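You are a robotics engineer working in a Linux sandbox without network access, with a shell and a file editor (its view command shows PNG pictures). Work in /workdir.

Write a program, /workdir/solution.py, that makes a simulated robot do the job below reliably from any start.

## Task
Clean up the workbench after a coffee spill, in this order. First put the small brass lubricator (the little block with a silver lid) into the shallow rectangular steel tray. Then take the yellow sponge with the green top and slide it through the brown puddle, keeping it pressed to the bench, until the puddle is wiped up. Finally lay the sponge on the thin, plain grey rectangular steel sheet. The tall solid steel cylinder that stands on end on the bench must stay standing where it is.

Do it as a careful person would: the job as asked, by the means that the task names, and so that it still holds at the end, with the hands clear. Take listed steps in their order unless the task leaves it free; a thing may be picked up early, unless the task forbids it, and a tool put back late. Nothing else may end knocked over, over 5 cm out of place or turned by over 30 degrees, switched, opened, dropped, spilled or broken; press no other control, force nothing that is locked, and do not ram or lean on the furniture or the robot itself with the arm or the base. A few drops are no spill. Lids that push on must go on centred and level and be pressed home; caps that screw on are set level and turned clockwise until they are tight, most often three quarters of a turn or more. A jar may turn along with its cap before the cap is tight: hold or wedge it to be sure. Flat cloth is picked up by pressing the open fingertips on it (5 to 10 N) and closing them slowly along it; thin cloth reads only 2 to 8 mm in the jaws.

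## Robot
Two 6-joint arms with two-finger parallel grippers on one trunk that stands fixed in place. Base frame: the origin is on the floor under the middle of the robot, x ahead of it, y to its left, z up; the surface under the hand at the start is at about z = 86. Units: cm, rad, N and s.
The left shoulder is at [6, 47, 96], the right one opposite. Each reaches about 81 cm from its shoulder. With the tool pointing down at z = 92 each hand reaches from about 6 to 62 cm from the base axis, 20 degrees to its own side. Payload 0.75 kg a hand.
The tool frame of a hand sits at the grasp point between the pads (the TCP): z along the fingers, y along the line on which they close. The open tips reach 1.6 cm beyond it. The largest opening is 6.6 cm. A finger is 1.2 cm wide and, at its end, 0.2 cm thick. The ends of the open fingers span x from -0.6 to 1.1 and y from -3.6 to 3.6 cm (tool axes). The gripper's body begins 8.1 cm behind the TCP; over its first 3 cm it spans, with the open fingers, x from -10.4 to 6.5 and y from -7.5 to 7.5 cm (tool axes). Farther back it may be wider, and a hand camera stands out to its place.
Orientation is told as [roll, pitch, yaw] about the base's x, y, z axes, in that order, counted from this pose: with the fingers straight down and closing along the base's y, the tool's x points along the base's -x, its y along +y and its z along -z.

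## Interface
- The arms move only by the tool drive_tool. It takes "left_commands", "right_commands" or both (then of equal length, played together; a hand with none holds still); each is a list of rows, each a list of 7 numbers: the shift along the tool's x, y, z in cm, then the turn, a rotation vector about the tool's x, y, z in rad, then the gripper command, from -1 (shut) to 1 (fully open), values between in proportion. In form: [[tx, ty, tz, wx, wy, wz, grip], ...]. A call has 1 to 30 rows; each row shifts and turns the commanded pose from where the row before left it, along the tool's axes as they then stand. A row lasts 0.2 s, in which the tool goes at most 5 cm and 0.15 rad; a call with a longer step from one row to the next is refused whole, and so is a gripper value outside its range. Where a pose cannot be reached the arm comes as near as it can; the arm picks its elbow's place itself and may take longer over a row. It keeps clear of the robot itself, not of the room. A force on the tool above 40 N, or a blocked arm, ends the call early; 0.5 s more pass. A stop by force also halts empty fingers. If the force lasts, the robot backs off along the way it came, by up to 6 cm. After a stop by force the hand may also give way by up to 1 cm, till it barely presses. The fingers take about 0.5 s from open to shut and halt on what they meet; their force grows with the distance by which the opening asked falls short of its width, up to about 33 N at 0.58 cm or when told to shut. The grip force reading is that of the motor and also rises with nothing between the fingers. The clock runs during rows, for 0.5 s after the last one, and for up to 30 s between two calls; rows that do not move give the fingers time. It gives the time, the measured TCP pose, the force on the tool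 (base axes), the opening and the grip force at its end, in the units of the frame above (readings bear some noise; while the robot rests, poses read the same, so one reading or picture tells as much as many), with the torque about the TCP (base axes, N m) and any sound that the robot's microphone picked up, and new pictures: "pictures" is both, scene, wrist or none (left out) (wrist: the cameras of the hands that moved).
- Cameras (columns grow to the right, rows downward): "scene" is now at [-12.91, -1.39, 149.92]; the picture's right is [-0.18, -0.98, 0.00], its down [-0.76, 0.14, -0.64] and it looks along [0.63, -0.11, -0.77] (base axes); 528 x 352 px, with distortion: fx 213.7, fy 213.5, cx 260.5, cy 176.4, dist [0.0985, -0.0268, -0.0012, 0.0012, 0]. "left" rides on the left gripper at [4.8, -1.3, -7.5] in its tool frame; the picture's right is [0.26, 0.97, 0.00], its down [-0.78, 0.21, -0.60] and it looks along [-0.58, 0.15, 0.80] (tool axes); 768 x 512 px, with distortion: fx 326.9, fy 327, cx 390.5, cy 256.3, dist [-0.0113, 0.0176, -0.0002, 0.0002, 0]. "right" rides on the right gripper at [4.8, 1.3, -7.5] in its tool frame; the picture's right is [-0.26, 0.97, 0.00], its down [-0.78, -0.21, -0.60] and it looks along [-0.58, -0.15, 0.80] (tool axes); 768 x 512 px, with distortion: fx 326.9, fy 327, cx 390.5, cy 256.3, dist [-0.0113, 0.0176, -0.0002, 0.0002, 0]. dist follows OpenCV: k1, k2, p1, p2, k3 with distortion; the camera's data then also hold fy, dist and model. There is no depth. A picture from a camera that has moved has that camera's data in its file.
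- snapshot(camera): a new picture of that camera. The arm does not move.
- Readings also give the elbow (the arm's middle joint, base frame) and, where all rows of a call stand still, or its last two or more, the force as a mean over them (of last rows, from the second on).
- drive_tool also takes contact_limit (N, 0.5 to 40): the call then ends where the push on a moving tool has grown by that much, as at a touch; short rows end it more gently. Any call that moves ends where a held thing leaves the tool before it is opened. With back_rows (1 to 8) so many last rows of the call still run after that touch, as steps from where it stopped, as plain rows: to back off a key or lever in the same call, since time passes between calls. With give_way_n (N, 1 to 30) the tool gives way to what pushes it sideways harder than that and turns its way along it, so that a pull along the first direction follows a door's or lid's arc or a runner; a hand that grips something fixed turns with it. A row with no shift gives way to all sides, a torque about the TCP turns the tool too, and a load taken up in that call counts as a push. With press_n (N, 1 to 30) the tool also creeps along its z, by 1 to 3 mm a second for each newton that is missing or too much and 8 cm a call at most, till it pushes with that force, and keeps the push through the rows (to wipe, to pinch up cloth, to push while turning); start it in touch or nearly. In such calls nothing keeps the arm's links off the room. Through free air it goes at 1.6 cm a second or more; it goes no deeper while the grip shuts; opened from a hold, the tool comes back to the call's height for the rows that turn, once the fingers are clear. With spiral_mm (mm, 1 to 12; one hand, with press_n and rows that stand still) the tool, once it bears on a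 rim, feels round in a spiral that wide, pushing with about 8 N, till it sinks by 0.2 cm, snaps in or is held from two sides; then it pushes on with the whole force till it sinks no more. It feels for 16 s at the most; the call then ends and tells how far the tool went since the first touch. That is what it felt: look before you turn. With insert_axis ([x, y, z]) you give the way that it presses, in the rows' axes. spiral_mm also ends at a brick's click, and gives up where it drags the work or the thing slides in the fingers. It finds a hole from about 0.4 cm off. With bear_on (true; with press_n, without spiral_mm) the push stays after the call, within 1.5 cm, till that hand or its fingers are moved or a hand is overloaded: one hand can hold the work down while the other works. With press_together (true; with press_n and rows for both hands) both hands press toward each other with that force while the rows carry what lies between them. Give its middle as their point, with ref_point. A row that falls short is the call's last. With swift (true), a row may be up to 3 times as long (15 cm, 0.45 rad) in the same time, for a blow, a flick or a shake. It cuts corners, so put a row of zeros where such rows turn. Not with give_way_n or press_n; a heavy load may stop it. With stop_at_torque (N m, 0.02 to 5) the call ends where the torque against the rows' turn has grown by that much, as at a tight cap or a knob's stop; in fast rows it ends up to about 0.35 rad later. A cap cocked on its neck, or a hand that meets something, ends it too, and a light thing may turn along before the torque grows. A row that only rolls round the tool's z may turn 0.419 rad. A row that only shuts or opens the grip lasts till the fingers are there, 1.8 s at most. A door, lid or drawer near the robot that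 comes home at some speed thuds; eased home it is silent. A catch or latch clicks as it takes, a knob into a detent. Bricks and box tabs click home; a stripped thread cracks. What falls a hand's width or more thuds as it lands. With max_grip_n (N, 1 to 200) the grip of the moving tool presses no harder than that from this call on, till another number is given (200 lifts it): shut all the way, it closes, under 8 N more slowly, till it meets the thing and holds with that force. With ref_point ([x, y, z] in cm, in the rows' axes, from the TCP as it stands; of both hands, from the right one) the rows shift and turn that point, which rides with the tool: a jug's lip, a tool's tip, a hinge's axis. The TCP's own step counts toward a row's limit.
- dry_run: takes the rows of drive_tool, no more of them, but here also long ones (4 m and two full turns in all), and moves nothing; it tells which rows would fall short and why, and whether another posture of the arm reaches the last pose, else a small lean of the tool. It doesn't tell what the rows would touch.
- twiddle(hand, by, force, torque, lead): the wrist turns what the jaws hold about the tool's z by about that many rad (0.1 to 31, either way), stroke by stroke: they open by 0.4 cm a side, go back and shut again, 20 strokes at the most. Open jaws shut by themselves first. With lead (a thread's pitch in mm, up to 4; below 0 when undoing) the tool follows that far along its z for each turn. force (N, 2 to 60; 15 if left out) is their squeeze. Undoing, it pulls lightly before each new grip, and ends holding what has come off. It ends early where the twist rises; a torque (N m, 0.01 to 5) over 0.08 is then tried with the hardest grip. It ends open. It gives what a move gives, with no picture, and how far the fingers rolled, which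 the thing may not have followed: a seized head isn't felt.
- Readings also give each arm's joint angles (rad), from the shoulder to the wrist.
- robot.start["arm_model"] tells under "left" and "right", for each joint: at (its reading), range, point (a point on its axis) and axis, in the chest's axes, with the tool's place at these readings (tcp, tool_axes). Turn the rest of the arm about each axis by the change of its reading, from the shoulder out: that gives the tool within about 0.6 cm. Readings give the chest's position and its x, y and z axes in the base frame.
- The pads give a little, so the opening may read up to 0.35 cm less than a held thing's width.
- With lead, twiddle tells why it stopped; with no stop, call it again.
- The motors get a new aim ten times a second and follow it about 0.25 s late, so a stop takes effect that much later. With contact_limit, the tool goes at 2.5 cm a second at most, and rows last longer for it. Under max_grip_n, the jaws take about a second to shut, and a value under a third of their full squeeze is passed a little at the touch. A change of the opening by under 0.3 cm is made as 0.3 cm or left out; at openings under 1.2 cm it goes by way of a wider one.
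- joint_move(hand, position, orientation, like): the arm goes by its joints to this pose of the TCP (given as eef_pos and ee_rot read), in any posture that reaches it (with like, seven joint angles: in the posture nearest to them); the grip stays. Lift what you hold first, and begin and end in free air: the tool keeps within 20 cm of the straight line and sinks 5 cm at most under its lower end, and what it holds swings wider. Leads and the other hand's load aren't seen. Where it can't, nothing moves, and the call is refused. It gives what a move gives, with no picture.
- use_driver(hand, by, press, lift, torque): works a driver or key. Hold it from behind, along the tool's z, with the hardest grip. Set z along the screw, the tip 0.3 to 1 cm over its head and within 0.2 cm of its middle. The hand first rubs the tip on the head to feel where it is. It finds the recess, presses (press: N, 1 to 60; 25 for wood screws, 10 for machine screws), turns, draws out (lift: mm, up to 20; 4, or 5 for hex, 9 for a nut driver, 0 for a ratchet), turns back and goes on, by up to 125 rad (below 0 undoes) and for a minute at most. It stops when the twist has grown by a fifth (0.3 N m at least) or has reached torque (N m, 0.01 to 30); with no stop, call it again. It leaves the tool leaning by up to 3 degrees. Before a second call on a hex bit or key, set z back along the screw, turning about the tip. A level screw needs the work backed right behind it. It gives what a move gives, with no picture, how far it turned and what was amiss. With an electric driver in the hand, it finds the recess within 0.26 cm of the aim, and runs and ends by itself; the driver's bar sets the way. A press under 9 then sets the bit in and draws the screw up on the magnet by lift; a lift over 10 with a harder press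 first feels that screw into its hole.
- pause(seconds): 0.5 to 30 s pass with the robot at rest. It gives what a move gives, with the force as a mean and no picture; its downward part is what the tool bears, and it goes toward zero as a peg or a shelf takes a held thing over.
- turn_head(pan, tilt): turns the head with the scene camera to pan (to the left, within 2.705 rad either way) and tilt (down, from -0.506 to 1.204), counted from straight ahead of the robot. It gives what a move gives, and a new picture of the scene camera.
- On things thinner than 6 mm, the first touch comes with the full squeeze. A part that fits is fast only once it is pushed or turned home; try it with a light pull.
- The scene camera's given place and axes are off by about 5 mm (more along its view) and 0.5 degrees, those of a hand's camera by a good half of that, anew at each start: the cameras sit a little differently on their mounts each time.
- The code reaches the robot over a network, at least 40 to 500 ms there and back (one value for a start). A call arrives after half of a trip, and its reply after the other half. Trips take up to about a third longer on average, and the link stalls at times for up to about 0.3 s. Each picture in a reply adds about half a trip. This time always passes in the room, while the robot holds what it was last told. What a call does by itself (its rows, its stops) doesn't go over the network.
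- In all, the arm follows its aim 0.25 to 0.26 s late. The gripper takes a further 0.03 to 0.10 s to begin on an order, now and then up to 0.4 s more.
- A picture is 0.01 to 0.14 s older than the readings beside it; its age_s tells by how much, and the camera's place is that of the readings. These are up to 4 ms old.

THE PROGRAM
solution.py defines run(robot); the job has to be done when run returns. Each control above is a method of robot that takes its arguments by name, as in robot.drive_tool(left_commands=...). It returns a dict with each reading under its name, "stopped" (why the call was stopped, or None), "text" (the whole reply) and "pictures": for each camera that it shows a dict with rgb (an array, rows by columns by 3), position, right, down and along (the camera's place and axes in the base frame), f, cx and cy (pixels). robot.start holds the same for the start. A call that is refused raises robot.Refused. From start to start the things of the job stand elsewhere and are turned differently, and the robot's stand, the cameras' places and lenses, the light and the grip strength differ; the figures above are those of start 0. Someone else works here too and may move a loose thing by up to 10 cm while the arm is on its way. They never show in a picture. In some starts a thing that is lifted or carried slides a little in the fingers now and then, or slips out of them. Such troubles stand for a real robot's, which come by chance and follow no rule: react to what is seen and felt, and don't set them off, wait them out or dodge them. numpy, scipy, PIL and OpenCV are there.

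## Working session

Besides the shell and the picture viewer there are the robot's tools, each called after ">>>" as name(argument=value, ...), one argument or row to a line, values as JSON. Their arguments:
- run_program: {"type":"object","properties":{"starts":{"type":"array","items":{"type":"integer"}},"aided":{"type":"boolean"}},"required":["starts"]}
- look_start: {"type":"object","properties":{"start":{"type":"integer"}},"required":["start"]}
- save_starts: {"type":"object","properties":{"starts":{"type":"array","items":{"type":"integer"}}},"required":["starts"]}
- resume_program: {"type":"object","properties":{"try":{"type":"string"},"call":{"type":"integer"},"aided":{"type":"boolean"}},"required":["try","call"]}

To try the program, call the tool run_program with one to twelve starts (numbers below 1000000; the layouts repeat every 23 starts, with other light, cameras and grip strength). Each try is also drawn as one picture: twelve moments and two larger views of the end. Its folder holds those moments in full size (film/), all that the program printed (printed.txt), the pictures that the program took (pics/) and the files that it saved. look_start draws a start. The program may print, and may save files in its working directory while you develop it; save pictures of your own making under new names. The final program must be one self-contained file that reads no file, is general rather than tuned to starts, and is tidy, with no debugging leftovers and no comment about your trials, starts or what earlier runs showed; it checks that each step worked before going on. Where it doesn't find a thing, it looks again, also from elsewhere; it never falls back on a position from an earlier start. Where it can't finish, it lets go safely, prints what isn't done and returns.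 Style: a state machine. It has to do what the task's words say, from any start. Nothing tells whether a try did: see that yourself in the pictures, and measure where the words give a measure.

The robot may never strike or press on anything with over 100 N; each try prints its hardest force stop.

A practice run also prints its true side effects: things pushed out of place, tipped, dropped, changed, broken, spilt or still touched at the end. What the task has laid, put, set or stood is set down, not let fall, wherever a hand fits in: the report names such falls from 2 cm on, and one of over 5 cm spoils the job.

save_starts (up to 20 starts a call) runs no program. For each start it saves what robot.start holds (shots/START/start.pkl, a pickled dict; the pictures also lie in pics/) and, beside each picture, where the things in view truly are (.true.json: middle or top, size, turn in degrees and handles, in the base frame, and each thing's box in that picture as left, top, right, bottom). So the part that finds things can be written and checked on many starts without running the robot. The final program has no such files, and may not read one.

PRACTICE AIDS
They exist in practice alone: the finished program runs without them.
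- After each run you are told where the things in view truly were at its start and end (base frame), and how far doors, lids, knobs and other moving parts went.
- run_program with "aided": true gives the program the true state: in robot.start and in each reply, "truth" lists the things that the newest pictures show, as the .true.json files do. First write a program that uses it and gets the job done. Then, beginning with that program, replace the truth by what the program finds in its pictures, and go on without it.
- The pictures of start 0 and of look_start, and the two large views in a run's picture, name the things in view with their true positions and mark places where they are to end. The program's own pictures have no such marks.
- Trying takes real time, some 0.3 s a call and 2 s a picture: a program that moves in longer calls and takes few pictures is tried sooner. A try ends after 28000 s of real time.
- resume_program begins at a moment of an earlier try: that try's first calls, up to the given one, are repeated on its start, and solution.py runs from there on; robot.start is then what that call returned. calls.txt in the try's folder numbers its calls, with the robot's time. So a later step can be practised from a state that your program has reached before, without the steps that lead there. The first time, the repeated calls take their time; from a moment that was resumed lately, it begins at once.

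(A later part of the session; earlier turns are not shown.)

```bash
cd /workdir && cat src/d_arm.py
```

```text
# ---------------------------------------------------------------- arms
# A pose is (x, y, z, heading, lean, side) of the point between the fingertips: the fingers point down and close
# across the heading, then swing forward by lean and to the left by side.

TIP = np.array([0.4, 0.0, 1.6])
UPPER_ARM, FOREARM, WRIST_TO_TIP = 30.6, 30.0, np.array([0.4, 0.0, 21.6])
JAWS = 6.6
RISKY = 10.0
FRICTION = np.array([3.0, 0.0, 0.0, 7.0, 2.7, 3.0, 3.0]) / 1000
FRICTION_PER_REACH = np.array([0, 0.38, 0, 0, 0, 0, 0]) / 1000
MOST_CHANGE = np.array([0.8, 0.8, 0.8, 0.03, 0.03, 0.03])


def pose_at(point, heading, lean=0.0, side=0.0):
    return np.array([*point, heading, lean, side], float)


def axes_of(poses):
    angles = np.asarray(poses)[..., [3, 5, 4]] * [1, 1, -1]
    turns = Rotation.from_euler("ZXY", angles.reshape(-1, 3)).as_matrix()
    return (turns @ TOOL_DOWN).reshape(angles.shape[:-1] + (3, 3))


def shifted(frame, change):
    """A (point, axes) pair after a change (shift, turn)."""
    return frame[0] + change[:3], spin(change[3:]) @ frame[1]


def offset(start, end):
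    return np.r_[end[0] - start[0], rotvec(end[1] @ start[1].T)]


def backed_off(poses, rise):
    """The same poses, drawn back along the fingers until they are this much higher."""
    fingers = axes_of(poses)[..., 2]
    return poses + np.concatenate([fingers * rise / fingers[..., 2:], 0 * fingers], -1)


def ahead(poses, distance):
    """The same poses, moved on along their heading."""
    poses = np.array(poses)
    poses[..., 0] += distance * np.cos(poses[..., 3])
    poses[..., 1] += distance * np.sin(poses[..., 3])
    return poses


def line(start, end, step):
    """Poses from start (left out) to end, no more than step apart and within a row's turn."""
    gap = end - start
    count = max(1, int(np.ceil(max(np.linalg.norm(gap[:3]) / step, np.abs(gap[3:]).sum() / 0.12))))
    return start + gap * np.arange(1, count + 1)[:, None] / count


def gripper_hull():
    """Points on the outside of the gripper, in tool axes from the fingertips."""
    rim = [(x, y) for x in np.linspace(-10.4, 6.5, 7) for y in np.linspace(-7.5, 7.5, 7)
           if abs(y) > 7 or abs(x + 2) > 8]
    body = [(x, y, z) for x, y in rim for z in (-8.1, -13)] + [(6.5, 0, -6.5)]
    fingers = [(x, y * way, z) for x, y, z in ((0.4, 3.6, 1.6), (2, 5, -2), (-1.5, 5, -2), (0, 6, -5))
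               for way in (-1, 1)]
    return np.array(body + fingers) - TIP


HULL = gripper_hull()


class Room:
    """What the arms have to keep clear of. Until the cylinder is found, it may stand anywhere."""

    def __init__(self, billet=None, machinery=np.zeros(TABLE.shape[:2])):
        self.billet, self.machinery = billet, room_map(machinery)

    def billet_gap(self, points):
        above = points[..., 2] - BILLET_TOP
        if self.billet is None:
            return above + 2
        across = np.linalg.norm(points[..., :2] - self.billet.centre[:2], axis=-1) - BILLET_RADIUS
        return np.hypot(np.maximum(across, 0), np.maximum(above, 0)) + np.minimum(np.maximum(across, above), 0)

    def risk(self, shoulder, poses):
        """Zero for an easy pose, above RISKY for one that is out of reach or comes too close to something."""
        poses = np.asarray(poses).reshape(-1, 6)
        axes = axes_of(poses)
        wrist = poses[:, :3] - axes @ WRIST_TO_TIP
        span = wrist - shoulder
        length = np.linalg.norm(span, axis=1, keepdims=True)
        outward = span / length
        upward = UP - outward * outward[:, 2:]
        upward /= np.linalg.norm(upward, axis=1, keepdims=True)
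        along = np.minimum((length ** 2 + UPPER_ARM ** 2 - FOREARM ** 2) / (2 * length), UPPER_ARM)
        elbow = shoulder + along * outward + np.sqrt(UPPER_ARM ** 2 - along ** 2) * upward
        forearm = (wrist - elbow) / np.linalg.norm(wrist - elbow, axis=1, keepdims=True)
        bend = np.arccos(np.clip((forearm * axes[..., 2]).sum(1), -1, 1))
        roll = np.abs(poses[:, 3] - np.arctan2(span[:, 1], span[:, 0]))
        links = np.stack([elbow + share * (wrist - elbow) for share in np.linspace(0, 1, 11)]
                         + [wrist + reach * axes[..., 2] for reach in (3, 6)], 1)
        hull = poses[:, None, :3] + HULL @ axes.transpose(0, 2, 1)
        gap = np.minimum(self.billet_gap(hull).min(1), self.billet_gap(links).min(1) - 3.5)
        crowding = np.clip(np.minimum(2.5 - room_at(self.machinery, hull), BENCH + 13 - hull[..., 2]), 0, 4)
        lowest = hull[:, HULL[:, 2] < -8, 2].min(1)

        def ramp(value, easy, limit):
            return RISKY * np.maximum((value - easy) / (limit - easy), 0) ** 2

        reach = ramp(length[:, 0], 56.5, 60.0) + ramp(length[:, 0], 24, 17)
        joints = ramp(bend, 1.95, 2.2) + ramp(bend, 0.5, 0.2) + ramp(roll, 1.3, 2.6)
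        return reach + joints + ramp(gap, 6, 1) + ramp(lowest, BENCH + 4.5, BENCH + 3) + 2 * crowding.mean(1)


class Setback(Exception):
    """A move ended early, or a step did not come out as planned."""


class OutOfReach(Setback):
    """No safe pose or way was found; nothing has moved."""


class Hand:
    """One arm. Its readings are corrected by `error`, which every look at the bench renews.

    The soft joints trail their command. `lead` is how far each is driven ahead to make up for its friction, and
    `sag` (shift, turn) is what then still lies between the aim and the hand."""

    def __init__(self, robot, name):
        self.robot, self.name, self.reply = robot, name, robot.start
        self.model = robot.start["arm_model"][name]
        self.shoulder = np.array([6.0, 47.0 if name == "left" else -47.0, 96.0])
        self.error, self.opening = np.zeros(6), JAWS
        self.views, self.ties = [], []
        self.start_afresh()
        tip, axes = self.reading()
        view = View(self.reply["pictures"][name], tip)
        self.mount = camera_mount([view], axes.T @ (view.position - tip) + TIP, axes.T @ view.axes) - TIP

    def start_afresh(self):
        self.aim = self.sent = self.reading()
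        self.lead, self.sag = np.zeros(7), np.zeros(6)

    def reading(self):
        """The point between the fingertips and the tool's axes, as the motors tell them."""
        axes = Rotation.from_euler("xyz", self.reply[self.name + "_ee_rot"]).as_matrix() @ TOOL_DOWN
        return self.reply[self.name + "_eef_pos"] + axes @ TIP, axes

    @property
    def width(self):
        return self.reply[self.name + "_gripper_width"]

    def radial(self, point):
        return bearing(np.asarray(point)[:3] - self.shoulder)

    def pose(self):
        tip, axes = shifted(self.reading(), self.error)
        heading, side, lean = Rotation.from_matrix(axes @ TOOL_DOWN).as_euler("ZXY")
        return pose_at(tip, self.radial(tip) + wrap(heading - self.radial(tip)), -lean, side)

    def jacobian(self, angles):
        """How the fingertips shift and turn with each joint."""
        tip = self.model["tcp"] + TIP @ self.model["tool_axes"]
        points, axes = np.array([*self.model["point"], tip]), np.array(self.model["axis"])
        for k, change in enumerate(angles - self.model["at"]):
            turn = spin(axes[k] * change)
            points[k + 1:] = points[k] + (points[k + 1:] - points[k]) @ turn.T
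            axes[k + 1:] = axes[k + 1:] @ turn.T
        return np.r_[np.cross(axes, points[-1] - points[:-1]).T, axes.T]

    def steps_to(self, tip, axes):
        """The rows, less their grip, that take the commanded pose there."""
        now, steps = self.sent[1], []
        shift, turn = tip - axes @ TIP - (self.sent[0] - now @ TIP), rotvec(now.T @ axes)
        count = max(1, int(np.ceil(max(np.linalg.norm(shift) / 4.8, np.linalg.norm(turn) / 0.145))))
        for _ in range(count):
            steps.append([*(now.T @ shift / count).tolist(), *(turn / count).tolist()])
            now = now @ spin(turn / count)
        self.sent = tip, axes
        return steps

    def drive(self, steps, **options):
        rows = [step + [2 * self.opening / JAWS - 1] for step in steps]
        for first in range(0, len(rows), 30):
            self.reply = self.robot.drive_tool(**{self.name + "_commands": rows[first:first + 30]}, pictures="none",
                                               **options)
            trouble = self.reply["stopped"] or ("out of reach" if "out of reach" in self.reply["text"] else None)
            if trouble:
                self.start_afresh()
                raise Setback(f"the {self.name} arm stopped: {trouble}")

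    def follow(self, poses):
        """Drive through these poses in one go."""
        angles, steps = np.array(self.reply[self.name + "_joint angles"]), []
        for pose in poses:
            aim = shifted(shifted((pose[:3], axes_of(pose)), -self.error), self.sag)
            jacobian = self.jacobian(angles)
            turns = np.linalg.pinv(jacobian, 1e-3) @ offset(self.aim, aim)
            friction = FRICTION + FRICTION_PER_REACH * apart(pose, self.shoulder)
            lead = np.clip(self.lead + 20 * turns, -friction, friction)
            if not steps and np.abs(lead - self.lead).max() > 0.004:
                steps += self.steps_to(*shifted(self.aim, jacobian @ lead))
            angles += turns
            steps += self.steps_to(*shifted(aim, self.jacobian(angles) @ lead))
            self.aim, self.lead = aim, lead
        self.drive(steps)
        self.sag += np.clip(0.75 * (offset(self.reading(), self.aim) - self.sag), -MOST_CHANGE, MOST_CHANGE)

    def grip(self, opening, force=200, rows=7):
        self.opening = opening
        self.drive([[0.0] * 6] * rows, max_grip_n=force)

    def route(self, room, goal, cruise, step):
        """The safest of some ways to a pose, each at least as high as cruise; low ones are preferred."""
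        start, ways = self.pose(), []
        across = np.r_[np.cross(UP, flat(bearing(goal - start))), 0, 0, 0]
        for extra, detour in itertools.product((0, 3, 7, 13, 20), (0, 5, -5, 10, -10, 16, -16)):
            first, last = (backed_off(end, max(0, cruise + extra - end[2])) for end in (start, goal))
            stops = [start, first, (first + last) / 2 + detour * across, last, goal]
            legs = [line(a, b, step) for a, b in zip(stops, stops[1:]) if np.abs(a - b).max() > 0.05]
            path = np.concatenate(legs + [goal[None]])
            ways.append((room.risk(self.shoulder, path).max() + 0.4 * extra + 0.05 * abs(detour), path))
        path = min(ways, key=lambda way: way[0])[1]
        if room.risk(self.shoulder, path).max() > 1.5 * max(RISKY, room.risk(self.shoulder, start)[0]):
            raise OutOfReach(f"the {self.name} arm has no safe way there")
        return path

    def travel(self, room, goal, cruise):
        self.follow(self.route(room, goal, cruise, 3.5))

    def miss(self, goal):
        """How far the fingertips are from a pose: along its heading, across it, and in height."""
        return np.abs((goal - self.pose())[:3] @ spin([0, 0, goal[3]]))

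    def settle(self, goal, tolerance=(0.3, 0.15, 0.3)):
        """Correct the hand until it is at a pose."""
        for _ in range(6):
            if (self.miss(goal) < tolerance).all() and np.abs(wrap(goal - self.pose())[3:]).max() < 0.02:
                return
            self.follow([goal])

    def lower(self, goal, step=0.7, give=0.9):
        """Come straight down to a pose; False if something holds the hand back by give before it is there."""
        free = self.sag[2]
        for pose in [*line(backed_off(goal, self.pose()[2] - goal[2]), goal, step), goal, goal]:
            self.follow([pose])
            if free - self.sag[2] > give:
                return False
            if self.pose()[2] < goal[2] + 0.15:
                break
        return True

    def rise(self, height, step=1.5):
        """Draw the hand back along its fingers until it is this high."""
        start = self.pose()
        if height > start[2] + 0.2:
            self.glide(line(start, backed_off(start, height - start[2]), step), 1)

    def glide(self, path, stretch=3, give=np.inf):
        """Follow a path a few poses at a time and make up for the sag, but bear down by no more than give."""
        least = self.sag[2] - give
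        for first in range(0, len(path), stretch):
            self.follow(path[first:first + stretch])
            self.sag[2] = max(self.sag[2], least)

    def glance(self):
        """A picture of the hand's camera, placed by the last known error."""
        tip, axes = self.reading()
        view = View(self.robot.snapshot(camera=self.name)["pictures"][self.name], tip, tip + axes @ self.mount)
        view.correct(self.error)
        return view

    def look(self, scene, afresh=False):
        """Take a picture and find the hand's true pose by matching the bench in it with earlier pictures."""
        view = self.glance()
        if afresh or not self.views:
            self.views, self.ties = [], []
            view.correct(np.zeros(6))
            turn_to_match(Ties(scene, view, 0.35, 0.2 * view.height + 1, 10))
        for reach, softness in ((1.5, 3), (0.7, 1.5)):
            ties = [Ties(scene, view, 0.3, max(reach, 1.2))]
            ties += [Ties(old, view, max(old.height, view.height) / 180, reach) for old in self.views[-2:]]
            adjust([view], ties, softness)
        if sum(tie.agreeing() for tie in ties) >= 10:
            self.views.append(view)
            self.ties += ties
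            adjust(self.views, self.ties, 1.5)
            self.error = view.error.copy()
        view.correct(self.error)
        return view
```

```bash
cd /workdir && cat src/e_plan.py && cat src/f_job.py
```

```text
# ---------------------------------------------------------------- choosing poses

CARRY = 4.0
BLOCK_LEANS, SPONGE_LEANS = (0.0, 0.15, 0.3, 0.42, 0.55, 0.7), (0.3, 0.42, 0.55)
BLOCK_GRIP, SPONGE_GRIP = 1.0, 1.2
MOUTH, MOUTH_LEAN = 6.8, 0.3


def pose_grid(points, headings, leans, sides=(0.0,)):
    return np.array([pose_at(*choice) for choice in itertools.product(points, headings, leans, sides)])


def fingertips(poses, opening):
    return poses[:, None, :3] + axes_of(poses)[:, None, :, 1] * np.array([[-1], [1]]) * (opening / 2 + 0.2)


def effort(room, hand, poses, rise=CARRY):
    """How awkward it is to come down to each of these poses."""
    risk = np.maximum(room.risk(hand.shoulder, poses), room.risk(hand.shoulder, backed_off(poses, rise)))
    askew = poses[:, 3] - hand.radial(poses[:, :3].mean(0))
    return risk + 0.2 * askew ** 2 + poses[:, 4] ** 2 + 25 * poses[:, 5] ** 2


def easiest(poses, costs):
    if costs.min() > 1.5 * RISKY:
        raise OutOfReach("the place is out of safe reach")
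    return poses[costs.argmin()]


def matched(takes, take_costs, puts, put_costs):
    """The easiest way to take a thing, given that it has to be put down with the same lean."""
    return easiest(takes, take_costs + [put_costs[np.isclose(puts[:, 4], lean)].min() for lean in takes[:, 4]])


def viewpoint(room, hand, point, height):
    """A pose from which the hand's camera has this point well in front of the fingers."""
    poses = pose_grid([at(point, BENCH + height + extra) for extra in (0, 3)],
                      hand.radial(point) + np.array([0, -0.5, 0.5]), (0.0, 0.2, 0.4, 0.6))
    poses[:, :3] -= [flat(pose[3]) * (pose[2] - BENCH) * (0.2 + 0.8 * pose[4]) for pose in poses]
    return easiest(poses, effort(room, hand, poses, 0) + 0.2 * (poses[:, 2] - BENCH - height))


def block_takes(room, hand, block, things):
    """Grips on the lubricator, across its flat sides rather than over its nipple, and with room for the fingers."""
    radial = hand.radial(block.centre)
    headings = radial + wrap(block.yaw + np.arange(4) * np.pi / 2 - radial)
    poses = pose_grid([block.centre], headings, BLOCK_LEANS, (0, -0.12, 0.12, -0.25, 0.25))
    poses = backed_off(poses, BLOCK_GRIP - 1.7) + [0, 0, 0.2, 0, 0, 0]
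    cramped = np.clip(0.5 - room_at(things, fingertips(poses, 4.8)).min(1), 0, 1.5)
    return poses, effort(room, hand, poses) + 4 * np.sin(poses[:, 3] - block.yaw) ** 2 + 2 * cramped


def block_puts(room, hand, tray, leans):
    """Places for the lubricator near the middle of the tray."""
    spots = lay_out(tray, patch_of((-3.5, 3.5), (-1, 1), TRAY_FLOOR + BLOCK_GRIP, 1))
    poses = pose_grid(spots, hand.radial(tray.centre) + np.arange(-1.6, 1.7, 0.2), leans, (0, -0.15, 0.15))
    return poses, effort(room, hand, poses) + 0.05 * (tray.local(poses[:, :3]) ** 2 @ [1, 4])


def mouth(poses, distance=MOUTH):
    """Where the fingers stand before they slide in beside the sponge; with more lean the camera would be too low."""
    poses = ahead(poses, -distance)
    poses[..., 4] = MOUTH_LEAN
    return poses


def sponge_takes(room, hand, sponge, things):
    """Grips across the sponge's middle, with room to come at it from one end."""
    radial = hand.radial(sponge.centre)
    headings = radial + wrap(sponge.yaw + np.array([0, np.pi]) - radial)
    poses = pose_grid([at(sponge.centre, BENCH + SPONGE_GRIP)], headings, SPONGE_LEANS)
    cramped = np.clip(1 - room_at(things, fingertips(mouth(poses), JAWS)).min(1), 0, 2)
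    return poses, np.max([effort(room, hand, way) for way in (poses, mouth(poses, 0), mouth(poses))], 0) + cramped


def sponge_outline(grow=0.0):
    rim = [(x, y, 0) for x in np.linspace(-1, 1, 9) for y in np.linspace(-1, 1, 7) if max(abs(x), abs(y)) == 1]
    return np.array(rim) * [*(SPONGE.half + grow), 0]


def sponge_puts(room, hand, sheet, leans):
    """Places well within the sheet, from which the fingers can slide out backwards without going far beyond it."""
    spots = lay_out(sheet, patch_of((-3, 3), (-1.5, 1.5), SHEET.high + SPONGE_GRIP, 0.75))
    poses = pose_grid(spots, hand.radial(sheet.centre) + np.arange(-1.6, 1.65, 0.1), leans)
    overhang = sheet.outside(lay_out(poses[:, [0, 1, 3]], sponge_outline()), SHEET.half).max(1)
    beyond = sheet.outside(fingertips(mouth(poses), JAWS), SHEET.half).max(1)
    return poses, (np.maximum(effort(room, hand, poses), effort(room, hand, mouth(poses)))
                   + 0.7 * np.maximum(overhang + 2.2, 0) ** 2 + 0.1 * np.maximum(beyond, 0) ** 2
                   + 0.05 * (sheet.local(poses[:, :3]) ** 2).sum(1))


def plan_wipe(room, hand, wet, things, lean, margin):
    """Sideways strokes that start beside the wet points, cover them all and keep the margin from other things."""
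    middle, plans = at((wet.min(0) + wet.max(0)) / 2, BENCH + SPONGE_GRIP), []
    cells = patch_of((-13, 13), (-13, 13), 0, 0.5)
    for heading, way in itertools.product(hand.radial(middle) + np.arange(-1.5, 1.55, 0.15), (1, -1)):
        frame = spin([0, 0, heading])
        spots = ((wet - middle) @ frame)[:, :2]
        footprint = np.concatenate([sponge_outline(), sponge_outline(-1.6)]) @ frame.T
        free = cells[room_at(things, (middle + cells @ frame.T)[:, None] + footprint).min(1) > margin]
        if not len(free):
            continue
        (near, right), (far, left) = spots.min(0), spots.max(0)
        spread = max(1.0, (far - near) / 2 - 2.2)
        stroke = np.arange(right - 4, left + 4.5, 1.0)
        wished = np.array([((near + far) / 2 + lane * spread, across, 0)
                           for lane, order in ((0, way), (1, -way), (-1, way)) for across in stroke[::order]])
        stops = free[np.linalg.norm(wished[:, None] - free, axis=-1).argmin(1)]
        depth = (SPONGE.half - np.abs(spots[:, None] - np.unique(stops, axis=0)[:, :2])).min(-1)
        missed = np.maximum(1 - np.clip(depth, 0, 1.5).sum(1) / 6, 0)
        stops = pose_grid(middle + stops @ frame.T, [heading], [lean])
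        path = np.concatenate([stops[:1]] + [line(a, b, 1.2) for a, b in zip(stops, stops[1:]) if (a != b).any()])
        scrape = max(0.0, margin - room_at(things, path[:, None, :3] + footprint).min())
        landed_on = (Found(path[0, :3], heading, 0).outside(wet, SPONGE.half) < 0).mean()
        cost = 30 * missed.mean() + 3 * missed.max() + 2 * landed_on + 3 * scrape + effort(room, hand, path, 0).max()
        plans.append((cost, path))
    if not plans:
        raise Setback("there is no room to wipe")
    return min(plans, key=lambda plan: plan[0])[1]


# ---------------------------------------------------------------- the job

class Job:
    """The state machine. Each state is a method that does one step, checks it and returns the next state."""

    MOST_STATES, MOST_SETBACKS, MOST_ROUNDS = 90, 10, 5
    HEAD_POSES = ((0.0, 0.85), (0.3, 0.75), (-0.3, 0.75), (0.0, 1.05))

    def __init__(self, robot):
        self.robot = robot
        self.hands = [Hand(robot, "left"), Hand(robot, "right")]
        self.hand, self.room = self.hands[0], Room()
        self.scene = self.things = None
        self.tray = self.sheet = self.billet = self.sponge = self.block = self.puddle = self.wet = None
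        self.taken_at = self.left_at = self.lane = None
        self.astride, self.off_centre, self.bias = False, 0.0, 0.0
        self.rounds = self.retries = 0
        self.block_in_tray = self.wiped = self.sponge_on_sheet = False

    def run(self):
        state, setbacks = self.survey, 0
        for _ in range(self.MOST_STATES):
            try:
                state = state()
            except (Setback, self.robot.Refused) as reason:
                print(f"{state.__name__}: {reason}")
                setbacks += 1
                state = self.after_setback(state) if setbacks <= self.MOST_SETBACKS else None
            if state is None:
                break
        self.finish()

    def after_setback(self, state):
        """With the thing still in the hand, try the step again and then put the thing back; else start afresh."""
        if not self.holding() or state in (self.put_back, self.let_go):
            return self.let_go
        self.retries += 1
        return state if self.retries <= 2 else self.put_back

    def finish(self):
        for step in (self.let_go, self.park):
            try:
                step()
            except (Setback, self.robot.Refused) as reason:
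                print(f"{step.__name__}: {reason}")
        for done, text in ((self.block_in_tray, "the lubricator is not in the tray"),
                           (self.wiped, "the puddle is not wiped up"),
                           (self.sponge_on_sheet, "the sponge is not on the sheet")):
            if not done:
                print("Not done:", text)

    # ------------------------------------------------------------ helpers

    def holding(self):
        return self.taken_at is not None and 1.5 < self.hand.width < 6.3

    def nearest_hand(self, *points):
        return min(self.hands, key=lambda hand: max(apart(hand.shoulder, point) for point in points))

    def park(self):
        for hand in self.hands:
            rest = pose_at([32, hand.shoulder[1], BENCH + 25.5], 0)
            if np.linalg.norm(hand.pose()[:3] - rest[:3]) > 3:
                hand.travel(self.room, rest, BENCH + 8)

    def head_view(self, pan, tilt):
        return View(self.robot.turn_head(pan=pan, tilt=tilt)["pictures"]["scene"])

    def look_at(self, point, height):
        self.hand.travel(self.room, viewpoint(self.room, self.hand, point, height), BENCH + 8)
        return self.hand.look(self.scene, afresh=True)

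    def overviews(self):
        """The head's picture of the bench; then, for as long as more are asked for, others from head and hands."""
        yield self.scene
        for pan, tilt in self.HEAD_POSES[1:]:
            yield self.head_view(pan, tilt)
        for x, y in itertools.product((38, 52), (25, 5, -25)):
            self.hand = self.nearest_hand((x, y))
            self.hand.travel(self.room, pose_at([x - 16, y, BENCH + 22], self.hand.radial((x, y, 0)), 0.5), BENCH + 20)
            yield self.hand.look(self.scene, afresh=True)
            self.park()

    def tray_holds_block(self, view):
        self.block_in_tray = brass_in_tray(view, track_slab(view, TRAY, self.tray) or self.tray)
        return self.block_in_tray

    def find_block(self, view, near):
        """The lubricator by its lid or, where it may have fallen from the hand and tumbled, by its body."""
        found = find_lid(view, near, 13)
        if not found and self.left_at is not None and apart(near, self.left_at) < 18:
            found = find_body(view, near, self.puddle)
        return found

    def sight_block(self):
        """Look at the lubricator again; tells how far it is from where it was thought to be."""
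        last, found = self.block, self.find_block(self.hand.look(self.scene), self.block.centre)
        if not found:
            raise Setback("the lubricator is gone")
        self.block = found
        return pose_at(found.centre - last.centre, wrap(found.yaw - last.yaw, np.pi / 2))

    def sight_sponge(self, view):
        """The same for the sponge, whose known height also tells the hand's own."""
        last = self.sponge
        found = track_slab(view, UPTURNED_SPONGE if last.face == "bottom" else SPONGE, last)
        if not found:
            raise Setback("the sponge is gone")
        if abs(SPONGE.high - found.centre[2]) > 0.2:
            self.hand.error[2] += np.clip(SPONGE.high - found.centre[2], -1.2, 1.2)
        self.sponge = Found(at(found.centre, SPONGE.high), found.yaw, found.score, last.face)
        return pose_at(at(found.centre - last.centre, 0), wrap(found.yaw - last.yaw, np.pi))

    def gauge_sponge(self, pose):
        """Look at the sponge; tells how far its middle lies ahead of a pose and how much it is turned against it."""
        self.sight_sponge(self.hand.glance())
        return (self.sponge.centre - pose[:3]) @ flat(pose[3]), wrap(self.sponge.yaw - pose[3], np.pi)

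    def line_up(self):
        """Renew the planned grip on the sponge from where that was last seen."""
        heading = self.lane[3] + wrap(self.sponge.yaw - self.lane[3], np.pi)
        middle = at(self.sponge.centre, BENCH + SPONGE_GRIP) + self.bias * flat(heading + np.pi / 2)
        self.lane = pose_at(middle, heading, self.lane[4])
        return self.lane

    def descend(self, goal):
        if not self.hand.lower(goal):
            raise Setback("the hand met something on its way down")

    def touch_down(self, goal, depth, give):
        """Lower the held thing to this pose and by up to depth beyond it, until the arm is held back by give."""
        self.hand.lower(backed_off(goal, 0.9))
        if self.hand.pose()[2] > goal[2] + 2:
            raise Setback("the held thing met something on its way down")
        self.hand.lower(backed_off(goal, -depth), 0.3, give)

    def grasp(self, force, least, most, off_centre=0.0):
        self.hand.grip(0, force)
        if not least < self.hand.width < most:
            raise Setback("the fingers missed")
        self.taken_at, self.off_centre, self.retries = self.hand.pose(), off_centre, 0

    def on_floor(self, poses, floor):
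        """The hand's poses with which the held thing's middle is at these poses and it rests on this floor."""
        poses = ahead(poses, -self.off_centre)
        poses[..., 2] = floor + self.taken_at[2] - BENCH
        return poses

    def sheet_pose(self):
        return self.on_floor(easiest(*sponge_puts(self.room, self.hand, self.sheet, self.taken_at[4:5])), SHEET.high)

    def carry(self, goal):
        """Carry the held thing low over the bench to above this pose."""
        hover = backed_off(goal, self.taken_at[2] + CARRY - goal[2])
        self.hand.rise(hover[2])
        self.hand.glide(self.hand.route(self.room, hover, hover[2] - 0.5, 2.0))
        self.hand.settle(hover)
        if not self.holding():
            raise Setback("the hand is empty")

    def unjam(self, twist):
        """A sponge that lies askew wedges between the open fingers: slide them down it and turn them into line."""
        start = self.hand.pose()
        low = pose_at(at(start, BENCH + 0.3), start[3] + twist, start[4])
        self.hand.glide(line(start, low, 0.25), 9, give=0.2)
        self.hand.follow([low + np.r_[SPONGE_GRIP * UP, 0, 0, 0]])

    def leave_sponge(self, distance):
        """Slide the open fingers out backwards until they are seen to be clear: rising, they would catch its edge."""
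        hand = self.hand
        for _ in range(5):
            start = hand.pose()
            end = ahead(start, -distance)
            end[2] = max(end[2], BENCH + SPONGE_GRIP)
            hand.glide(line(start, end, 0.9), 2, give=0.5)
            hand.follow(line(end, mouth(end, 0), 1))
            short, twist = self.gauge_sponge(hand.pose())
            if short > 5.7:
                break
            if abs(twist) > 0.03:
                self.unjam(twist)
            distance = min(MOUTH - short, 3.5)
        self.astride = False

    def release(self, opening):
        """Open the fingers and draw them off so that they take nothing along."""
        hand, astride = self.hand, self.astride
        self.taken_at, self.left_at, self.astride = None, hand.pose(), False
        hand.grip(min(opening, JAWS))
        if astride and hand.pose()[2] < BENCH + 4:
            middle = ahead(hand.pose(), self.off_centre)
            self.sponge = Found(at(middle, SPONGE.high), middle[3], 0, self.sponge.face)
            self.leave_sponge(MOUTH - self.off_centre)
        hand.rise(BENCH + 6)
        hand.opening = JAWS

    # ------------------------------------------------------------ states

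    def survey(self):
        """With both arms out of the way, find everything and see what is left to do."""
        self.park()
        scene = self.scene = self.head_view(*self.HEAD_POSES[0])
        self.tray = self.tray and moved_slab(scene, TRAY, self.tray)
        self.sheet = self.sheet and moved_slab(scene, SHEET, self.sheet)
        self.sponge = None
        for view in self.overviews():
            if not (self.tray and self.sheet):
                tray, sheet = find_steel(view)
                self.tray, self.sheet = self.tray or tray, self.sheet or sheet
            self.billet = self.billet or find_billet(view)
            self.sponge = self.sponge or find_sponge(view)
            if self.puddle is None:
                self.puddle = self.wet = find_puddle(view)
            if self.tray and self.sheet and self.billet and self.sponge and self.puddle is not None:
                break
        else:
            print("Not everything that the job needs is in sight.")
            return None
        self.park()
        odd, dark = clutter(scene)
        self.room = Room(self.billet, dark & (self.tray.outside(TABLE, TRAY.half) > 2.5) & (TABLE[..., 0] > 35))
        off_sponge = np.minimum(*(self.sponge.outside(scene.drop(TABLE, z), SPONGE.half) for z in (BENCH, SPONGE.high)))
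        self.things = odd & (off_sponge > 1.2) & ~within(TABLE, self.puddle, 1.2)
        return self.review if self.block_in_tray else self.seek_block

    def review(self):
        """The job is done when the sponge lies on the sheet and no coffee is left."""
        overhang = self.sheet.outside(lay_out(self.sponge, sponge_outline(-0.5)), SHEET.half).max()
        self.sponge_on_sheet = overhang < 1 and self.sponge.face != "side"
        if self.sponge_on_sheet:
            self.wet = remains(self.scene, self.puddle)
            self.wiped = self.wet is None
        finished = self.sponge_on_sheet and (self.wiped or self.rounds >= self.MOST_ROUNDS)
        return None if finished else self.seek_sponge

    def seek_block(self):
        """Look closely at each likely place of the lubricator, and then over the whole bench."""
        places = [thing.centre for thing in block_candidates(self.scene, 3)] + [self.tray.centre]
        if self.left_at is not None:
            places = sorted(places + [at(self.left_at, BENCH)], key=lambda place: apart(place, self.left_at) > 16)
        places += [np.array([x, y, BENCH]) for y in (-15, 5, -35) for x in (33, 50)]
        self.hand = self.nearest_hand(self.tray.centre)
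        for place in places:
            try:
                view = self.look_at(place, 17)
            except OutOfReach:
                continue
            if place is self.tray.centre and self.tray_holds_block(view):
                return self.survey
            self.block = self.find_block(view, place)
            if self.block and self.tray.outside(self.block.centre, TRAY.half) > 0:
                return self.take_block
        raise Setback("the lubricator is nowhere to be seen")

    def take_block(self):
        """Close in on the lubricator, looking at it again on the way down, and grip it."""
        hand, room = self.hand, self.room
        puts = block_puts(room, hand, self.tray, BLOCK_LEANS)
        for rise in (8, 3.2):
            things = room_map(self.things & ~within(TABLE, self.block.centre + [1, 0, 0], 3.2))
            goal = matched(*block_takes(room, hand, self.block, things), *puts)
            upright = self.block.face == "top"
            hand.opening = 4.8 + 1.2 * abs(np.sin(goal[3] - self.block.yaw)) if upright else JAWS
            hand.travel(room, backed_off(goal, rise), BENCH + 4.2)
            hand.settle(backed_off(goal, rise))
            change = self.sight_block()
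            if np.hypot(*change[:2]) > 1.5:
                return self.take_block
        hand.settle(backed_off(goal + change, 3.2))
        self.descend(goal + change)
        self.grasp(200, 1.7, 4.2)
        return self.put_block

    def put_block(self):
        """Set the lubricator down on the tray's floor and see that it is there."""
        hand = self.hand
        goal = self.on_floor(easiest(*block_puts(self.room, hand, self.tray, self.taken_at[4:5])), TRAY_FLOOR)
        self.carry(goal)
        last = self.tray
        self.tray = track_slab(hand.glance(), TRAY, last) or moved_slab(self.head_view(*self.HEAD_POSES[0]), TRAY, last)
        if self.tray.outside(goal[:3], TRAY.half) > -3.3:
            return self.put_block
        self.touch_down(goal, 0.8, 0.45)
        self.release(hand.width + 1.6)
        hand.travel(self.room, viewpoint(self.room, hand, self.tray.centre, 12), BENCH + 8)
        self.tray_holds_block(hand.glance())
        return self.survey

    def seek_sponge(self):
        """Look closely at the sponge with the hand that reaches it, the puddle and the sheet."""
        self.hand = self.nearest_hand(self.sponge.centre, self.puddle.mean(0), self.sheet.centre)
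        self.sponge_on_sheet = False
        view = self.look_at(self.sponge.centre, 17)
        self.sponge = find_sponge(view) or self.sponge
        if self.sponge.face == "side":
            return self.tip_sponge
        self.sight_sponge(view)
        return self.approach_sponge

    def tip_sponge(self):
        """The sponge stands on a long side: push it over with the shut fingers, so that its green face is up."""
        hand, way = self.hand, flat(self.sponge.yaw + np.pi / 2)
        start = pose_at(at(self.sponge.centre - 3.8 * way, BENCH + 5.2), hand.radial(self.sponge.centre), 0.15)
        hand.opening = 0
        hand.travel(self.room, backed_off(start, 3), BENCH + 9)
        self.descend(start)
        hand.glide(line(start, start + np.r_[5.8 * way, 0, 0, 0], 0.6), 5)
        hand.rise(BENCH + 9)
        return self.let_go

    def approach_sponge(self):
        """Bring the open fingers down just before one end of the sponge."""
        hand, room = self.hand, self.room
        puts = sponge_puts(room, hand, self.sheet, SPONGE_LEANS)
        for distance, rise in ((2.5, 9), (MOUTH, 3.5)):
            self.lane = matched(*sponge_takes(room, hand, self.sponge, room_map(self.things)), *puts)
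            hover = backed_off(mouth(self.lane, distance), rise)
            hand.travel(room, hover, BENCH + 4.5)
            hand.settle(hover)
            if np.hypot(*self.sight_sponge(hand.look(self.scene))[:2]) > 1.5:
                return self.approach_sponge
        self.descend(mouth(self.line_up()))
        return self.aim_at_sponge

    def aim_at_sponge(self):
        """The jaws are only a millimetre wider than the sponge, so they are lined up with it by the camera."""
        for distance, tolerance in ((6.6, (0.3, 0.15, 0.3)), (5.9, (0.15, 0.03, 0.25))):
            self.hand.settle(mouth(self.line_up(), distance), tolerance)
            if np.hypot(*self.sight_sponge(self.hand.glance())[:2]) > 1:
                return self.approach_sponge
        return self.take_sponge

    def take_sponge(self):
        """Slide the fingers along the sponge's sides to its middle. If they push or turn it, back out and aim anew."""
        hand, lane, last = self.hand, self.line_up(), 5.9
        self.astride, self.off_centre = True, 0.0
        for distance, most_push, most_twist in ((4.5, 0.15, 0.022), (2.7, 1.0, 0.07), (0.0, 1.5, 0.06)):
            hand.glide(line(mouth(lane, last), mouth(lane, distance), 1.5), 2)
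            push, twist = self.gauge_sponge(lane)
            if push > most_push or abs(twist) > most_twist:
                self.bias = np.clip(self.bias - 0.025 * np.sign(twist) * (last == 5.9), -0.1, 0.1)
                self.leave_sponge(np.clip(MOUTH - distance - push, 1.5, 3.5))
                return self.aim_at_sponge
            last = distance
        hand.follow(line(mouth(lane, 0), lane, 1))
        self.grasp(8, 3.3, 6.1, push)
        return self.lay_sponge if self.wiped else self.wipe

    def wipe(self):
        """Set the sponge down beside what is wet, press it on the bench and slide it to and fro."""
        hand = self.hand
        margin = 0.8 - 0.5 * self.rounds
        path = plan_wipe(self.room, hand, self.wet, room_map(self.things), self.taken_at[4], margin)
        path = self.on_floor(path, BENCH)
        self.carry(path[0])
        self.touch_down(path[0], 0.7 + 0.1 * self.rounds, 0.4 + 0.1 * self.rounds)
        path[:, 2] = hand.pose()[2]
        hand.glide(path[1:], give=0.5)
        self.rounds += 1
        return self.check_wipe

    def check_wipe(self):
        """Carry the sponge out of the way, over the sheet, and see whether any coffee is left."""
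        self.carry(self.sheet_pose())
        view = self.head_view(*self.HEAD_POSES[0])
        self.sheet = moved_slab(view, SHEET, self.sheet)
        self.wet = remains(view, self.puddle)
        self.wiped = self.wet is None
        return self.lay_sponge if self.wiped or self.rounds >= self.MOST_ROUNDS else self.wipe

    def lay_sponge(self):
        """Set the sponge down on the sheet and draw the fingers out."""
        goal = self.sheet_pose()
        self.carry(goal)
        self.touch_down(goal, 0, 0.35)
        self.hand.rise(self.hand.pose()[2] + 0.4)
        self.release(JAWS)
        return self.survey

    def put_back(self):
        """Bring the held thing back over the place where it was taken."""
        self.carry(self.taken_at)
        return self.let_go

    def let_go(self):
        """Set down whatever is still held, open the fingers and draw back."""
        if self.holding():
            now = self.hand.pose()
            self.hand.lower(backed_off(now, self.taken_at[2] - now[2]), 0.5, 0.7)
        self.release(JAWS)
        return self.survey


def run(robot):
    Job(robot).run()
```

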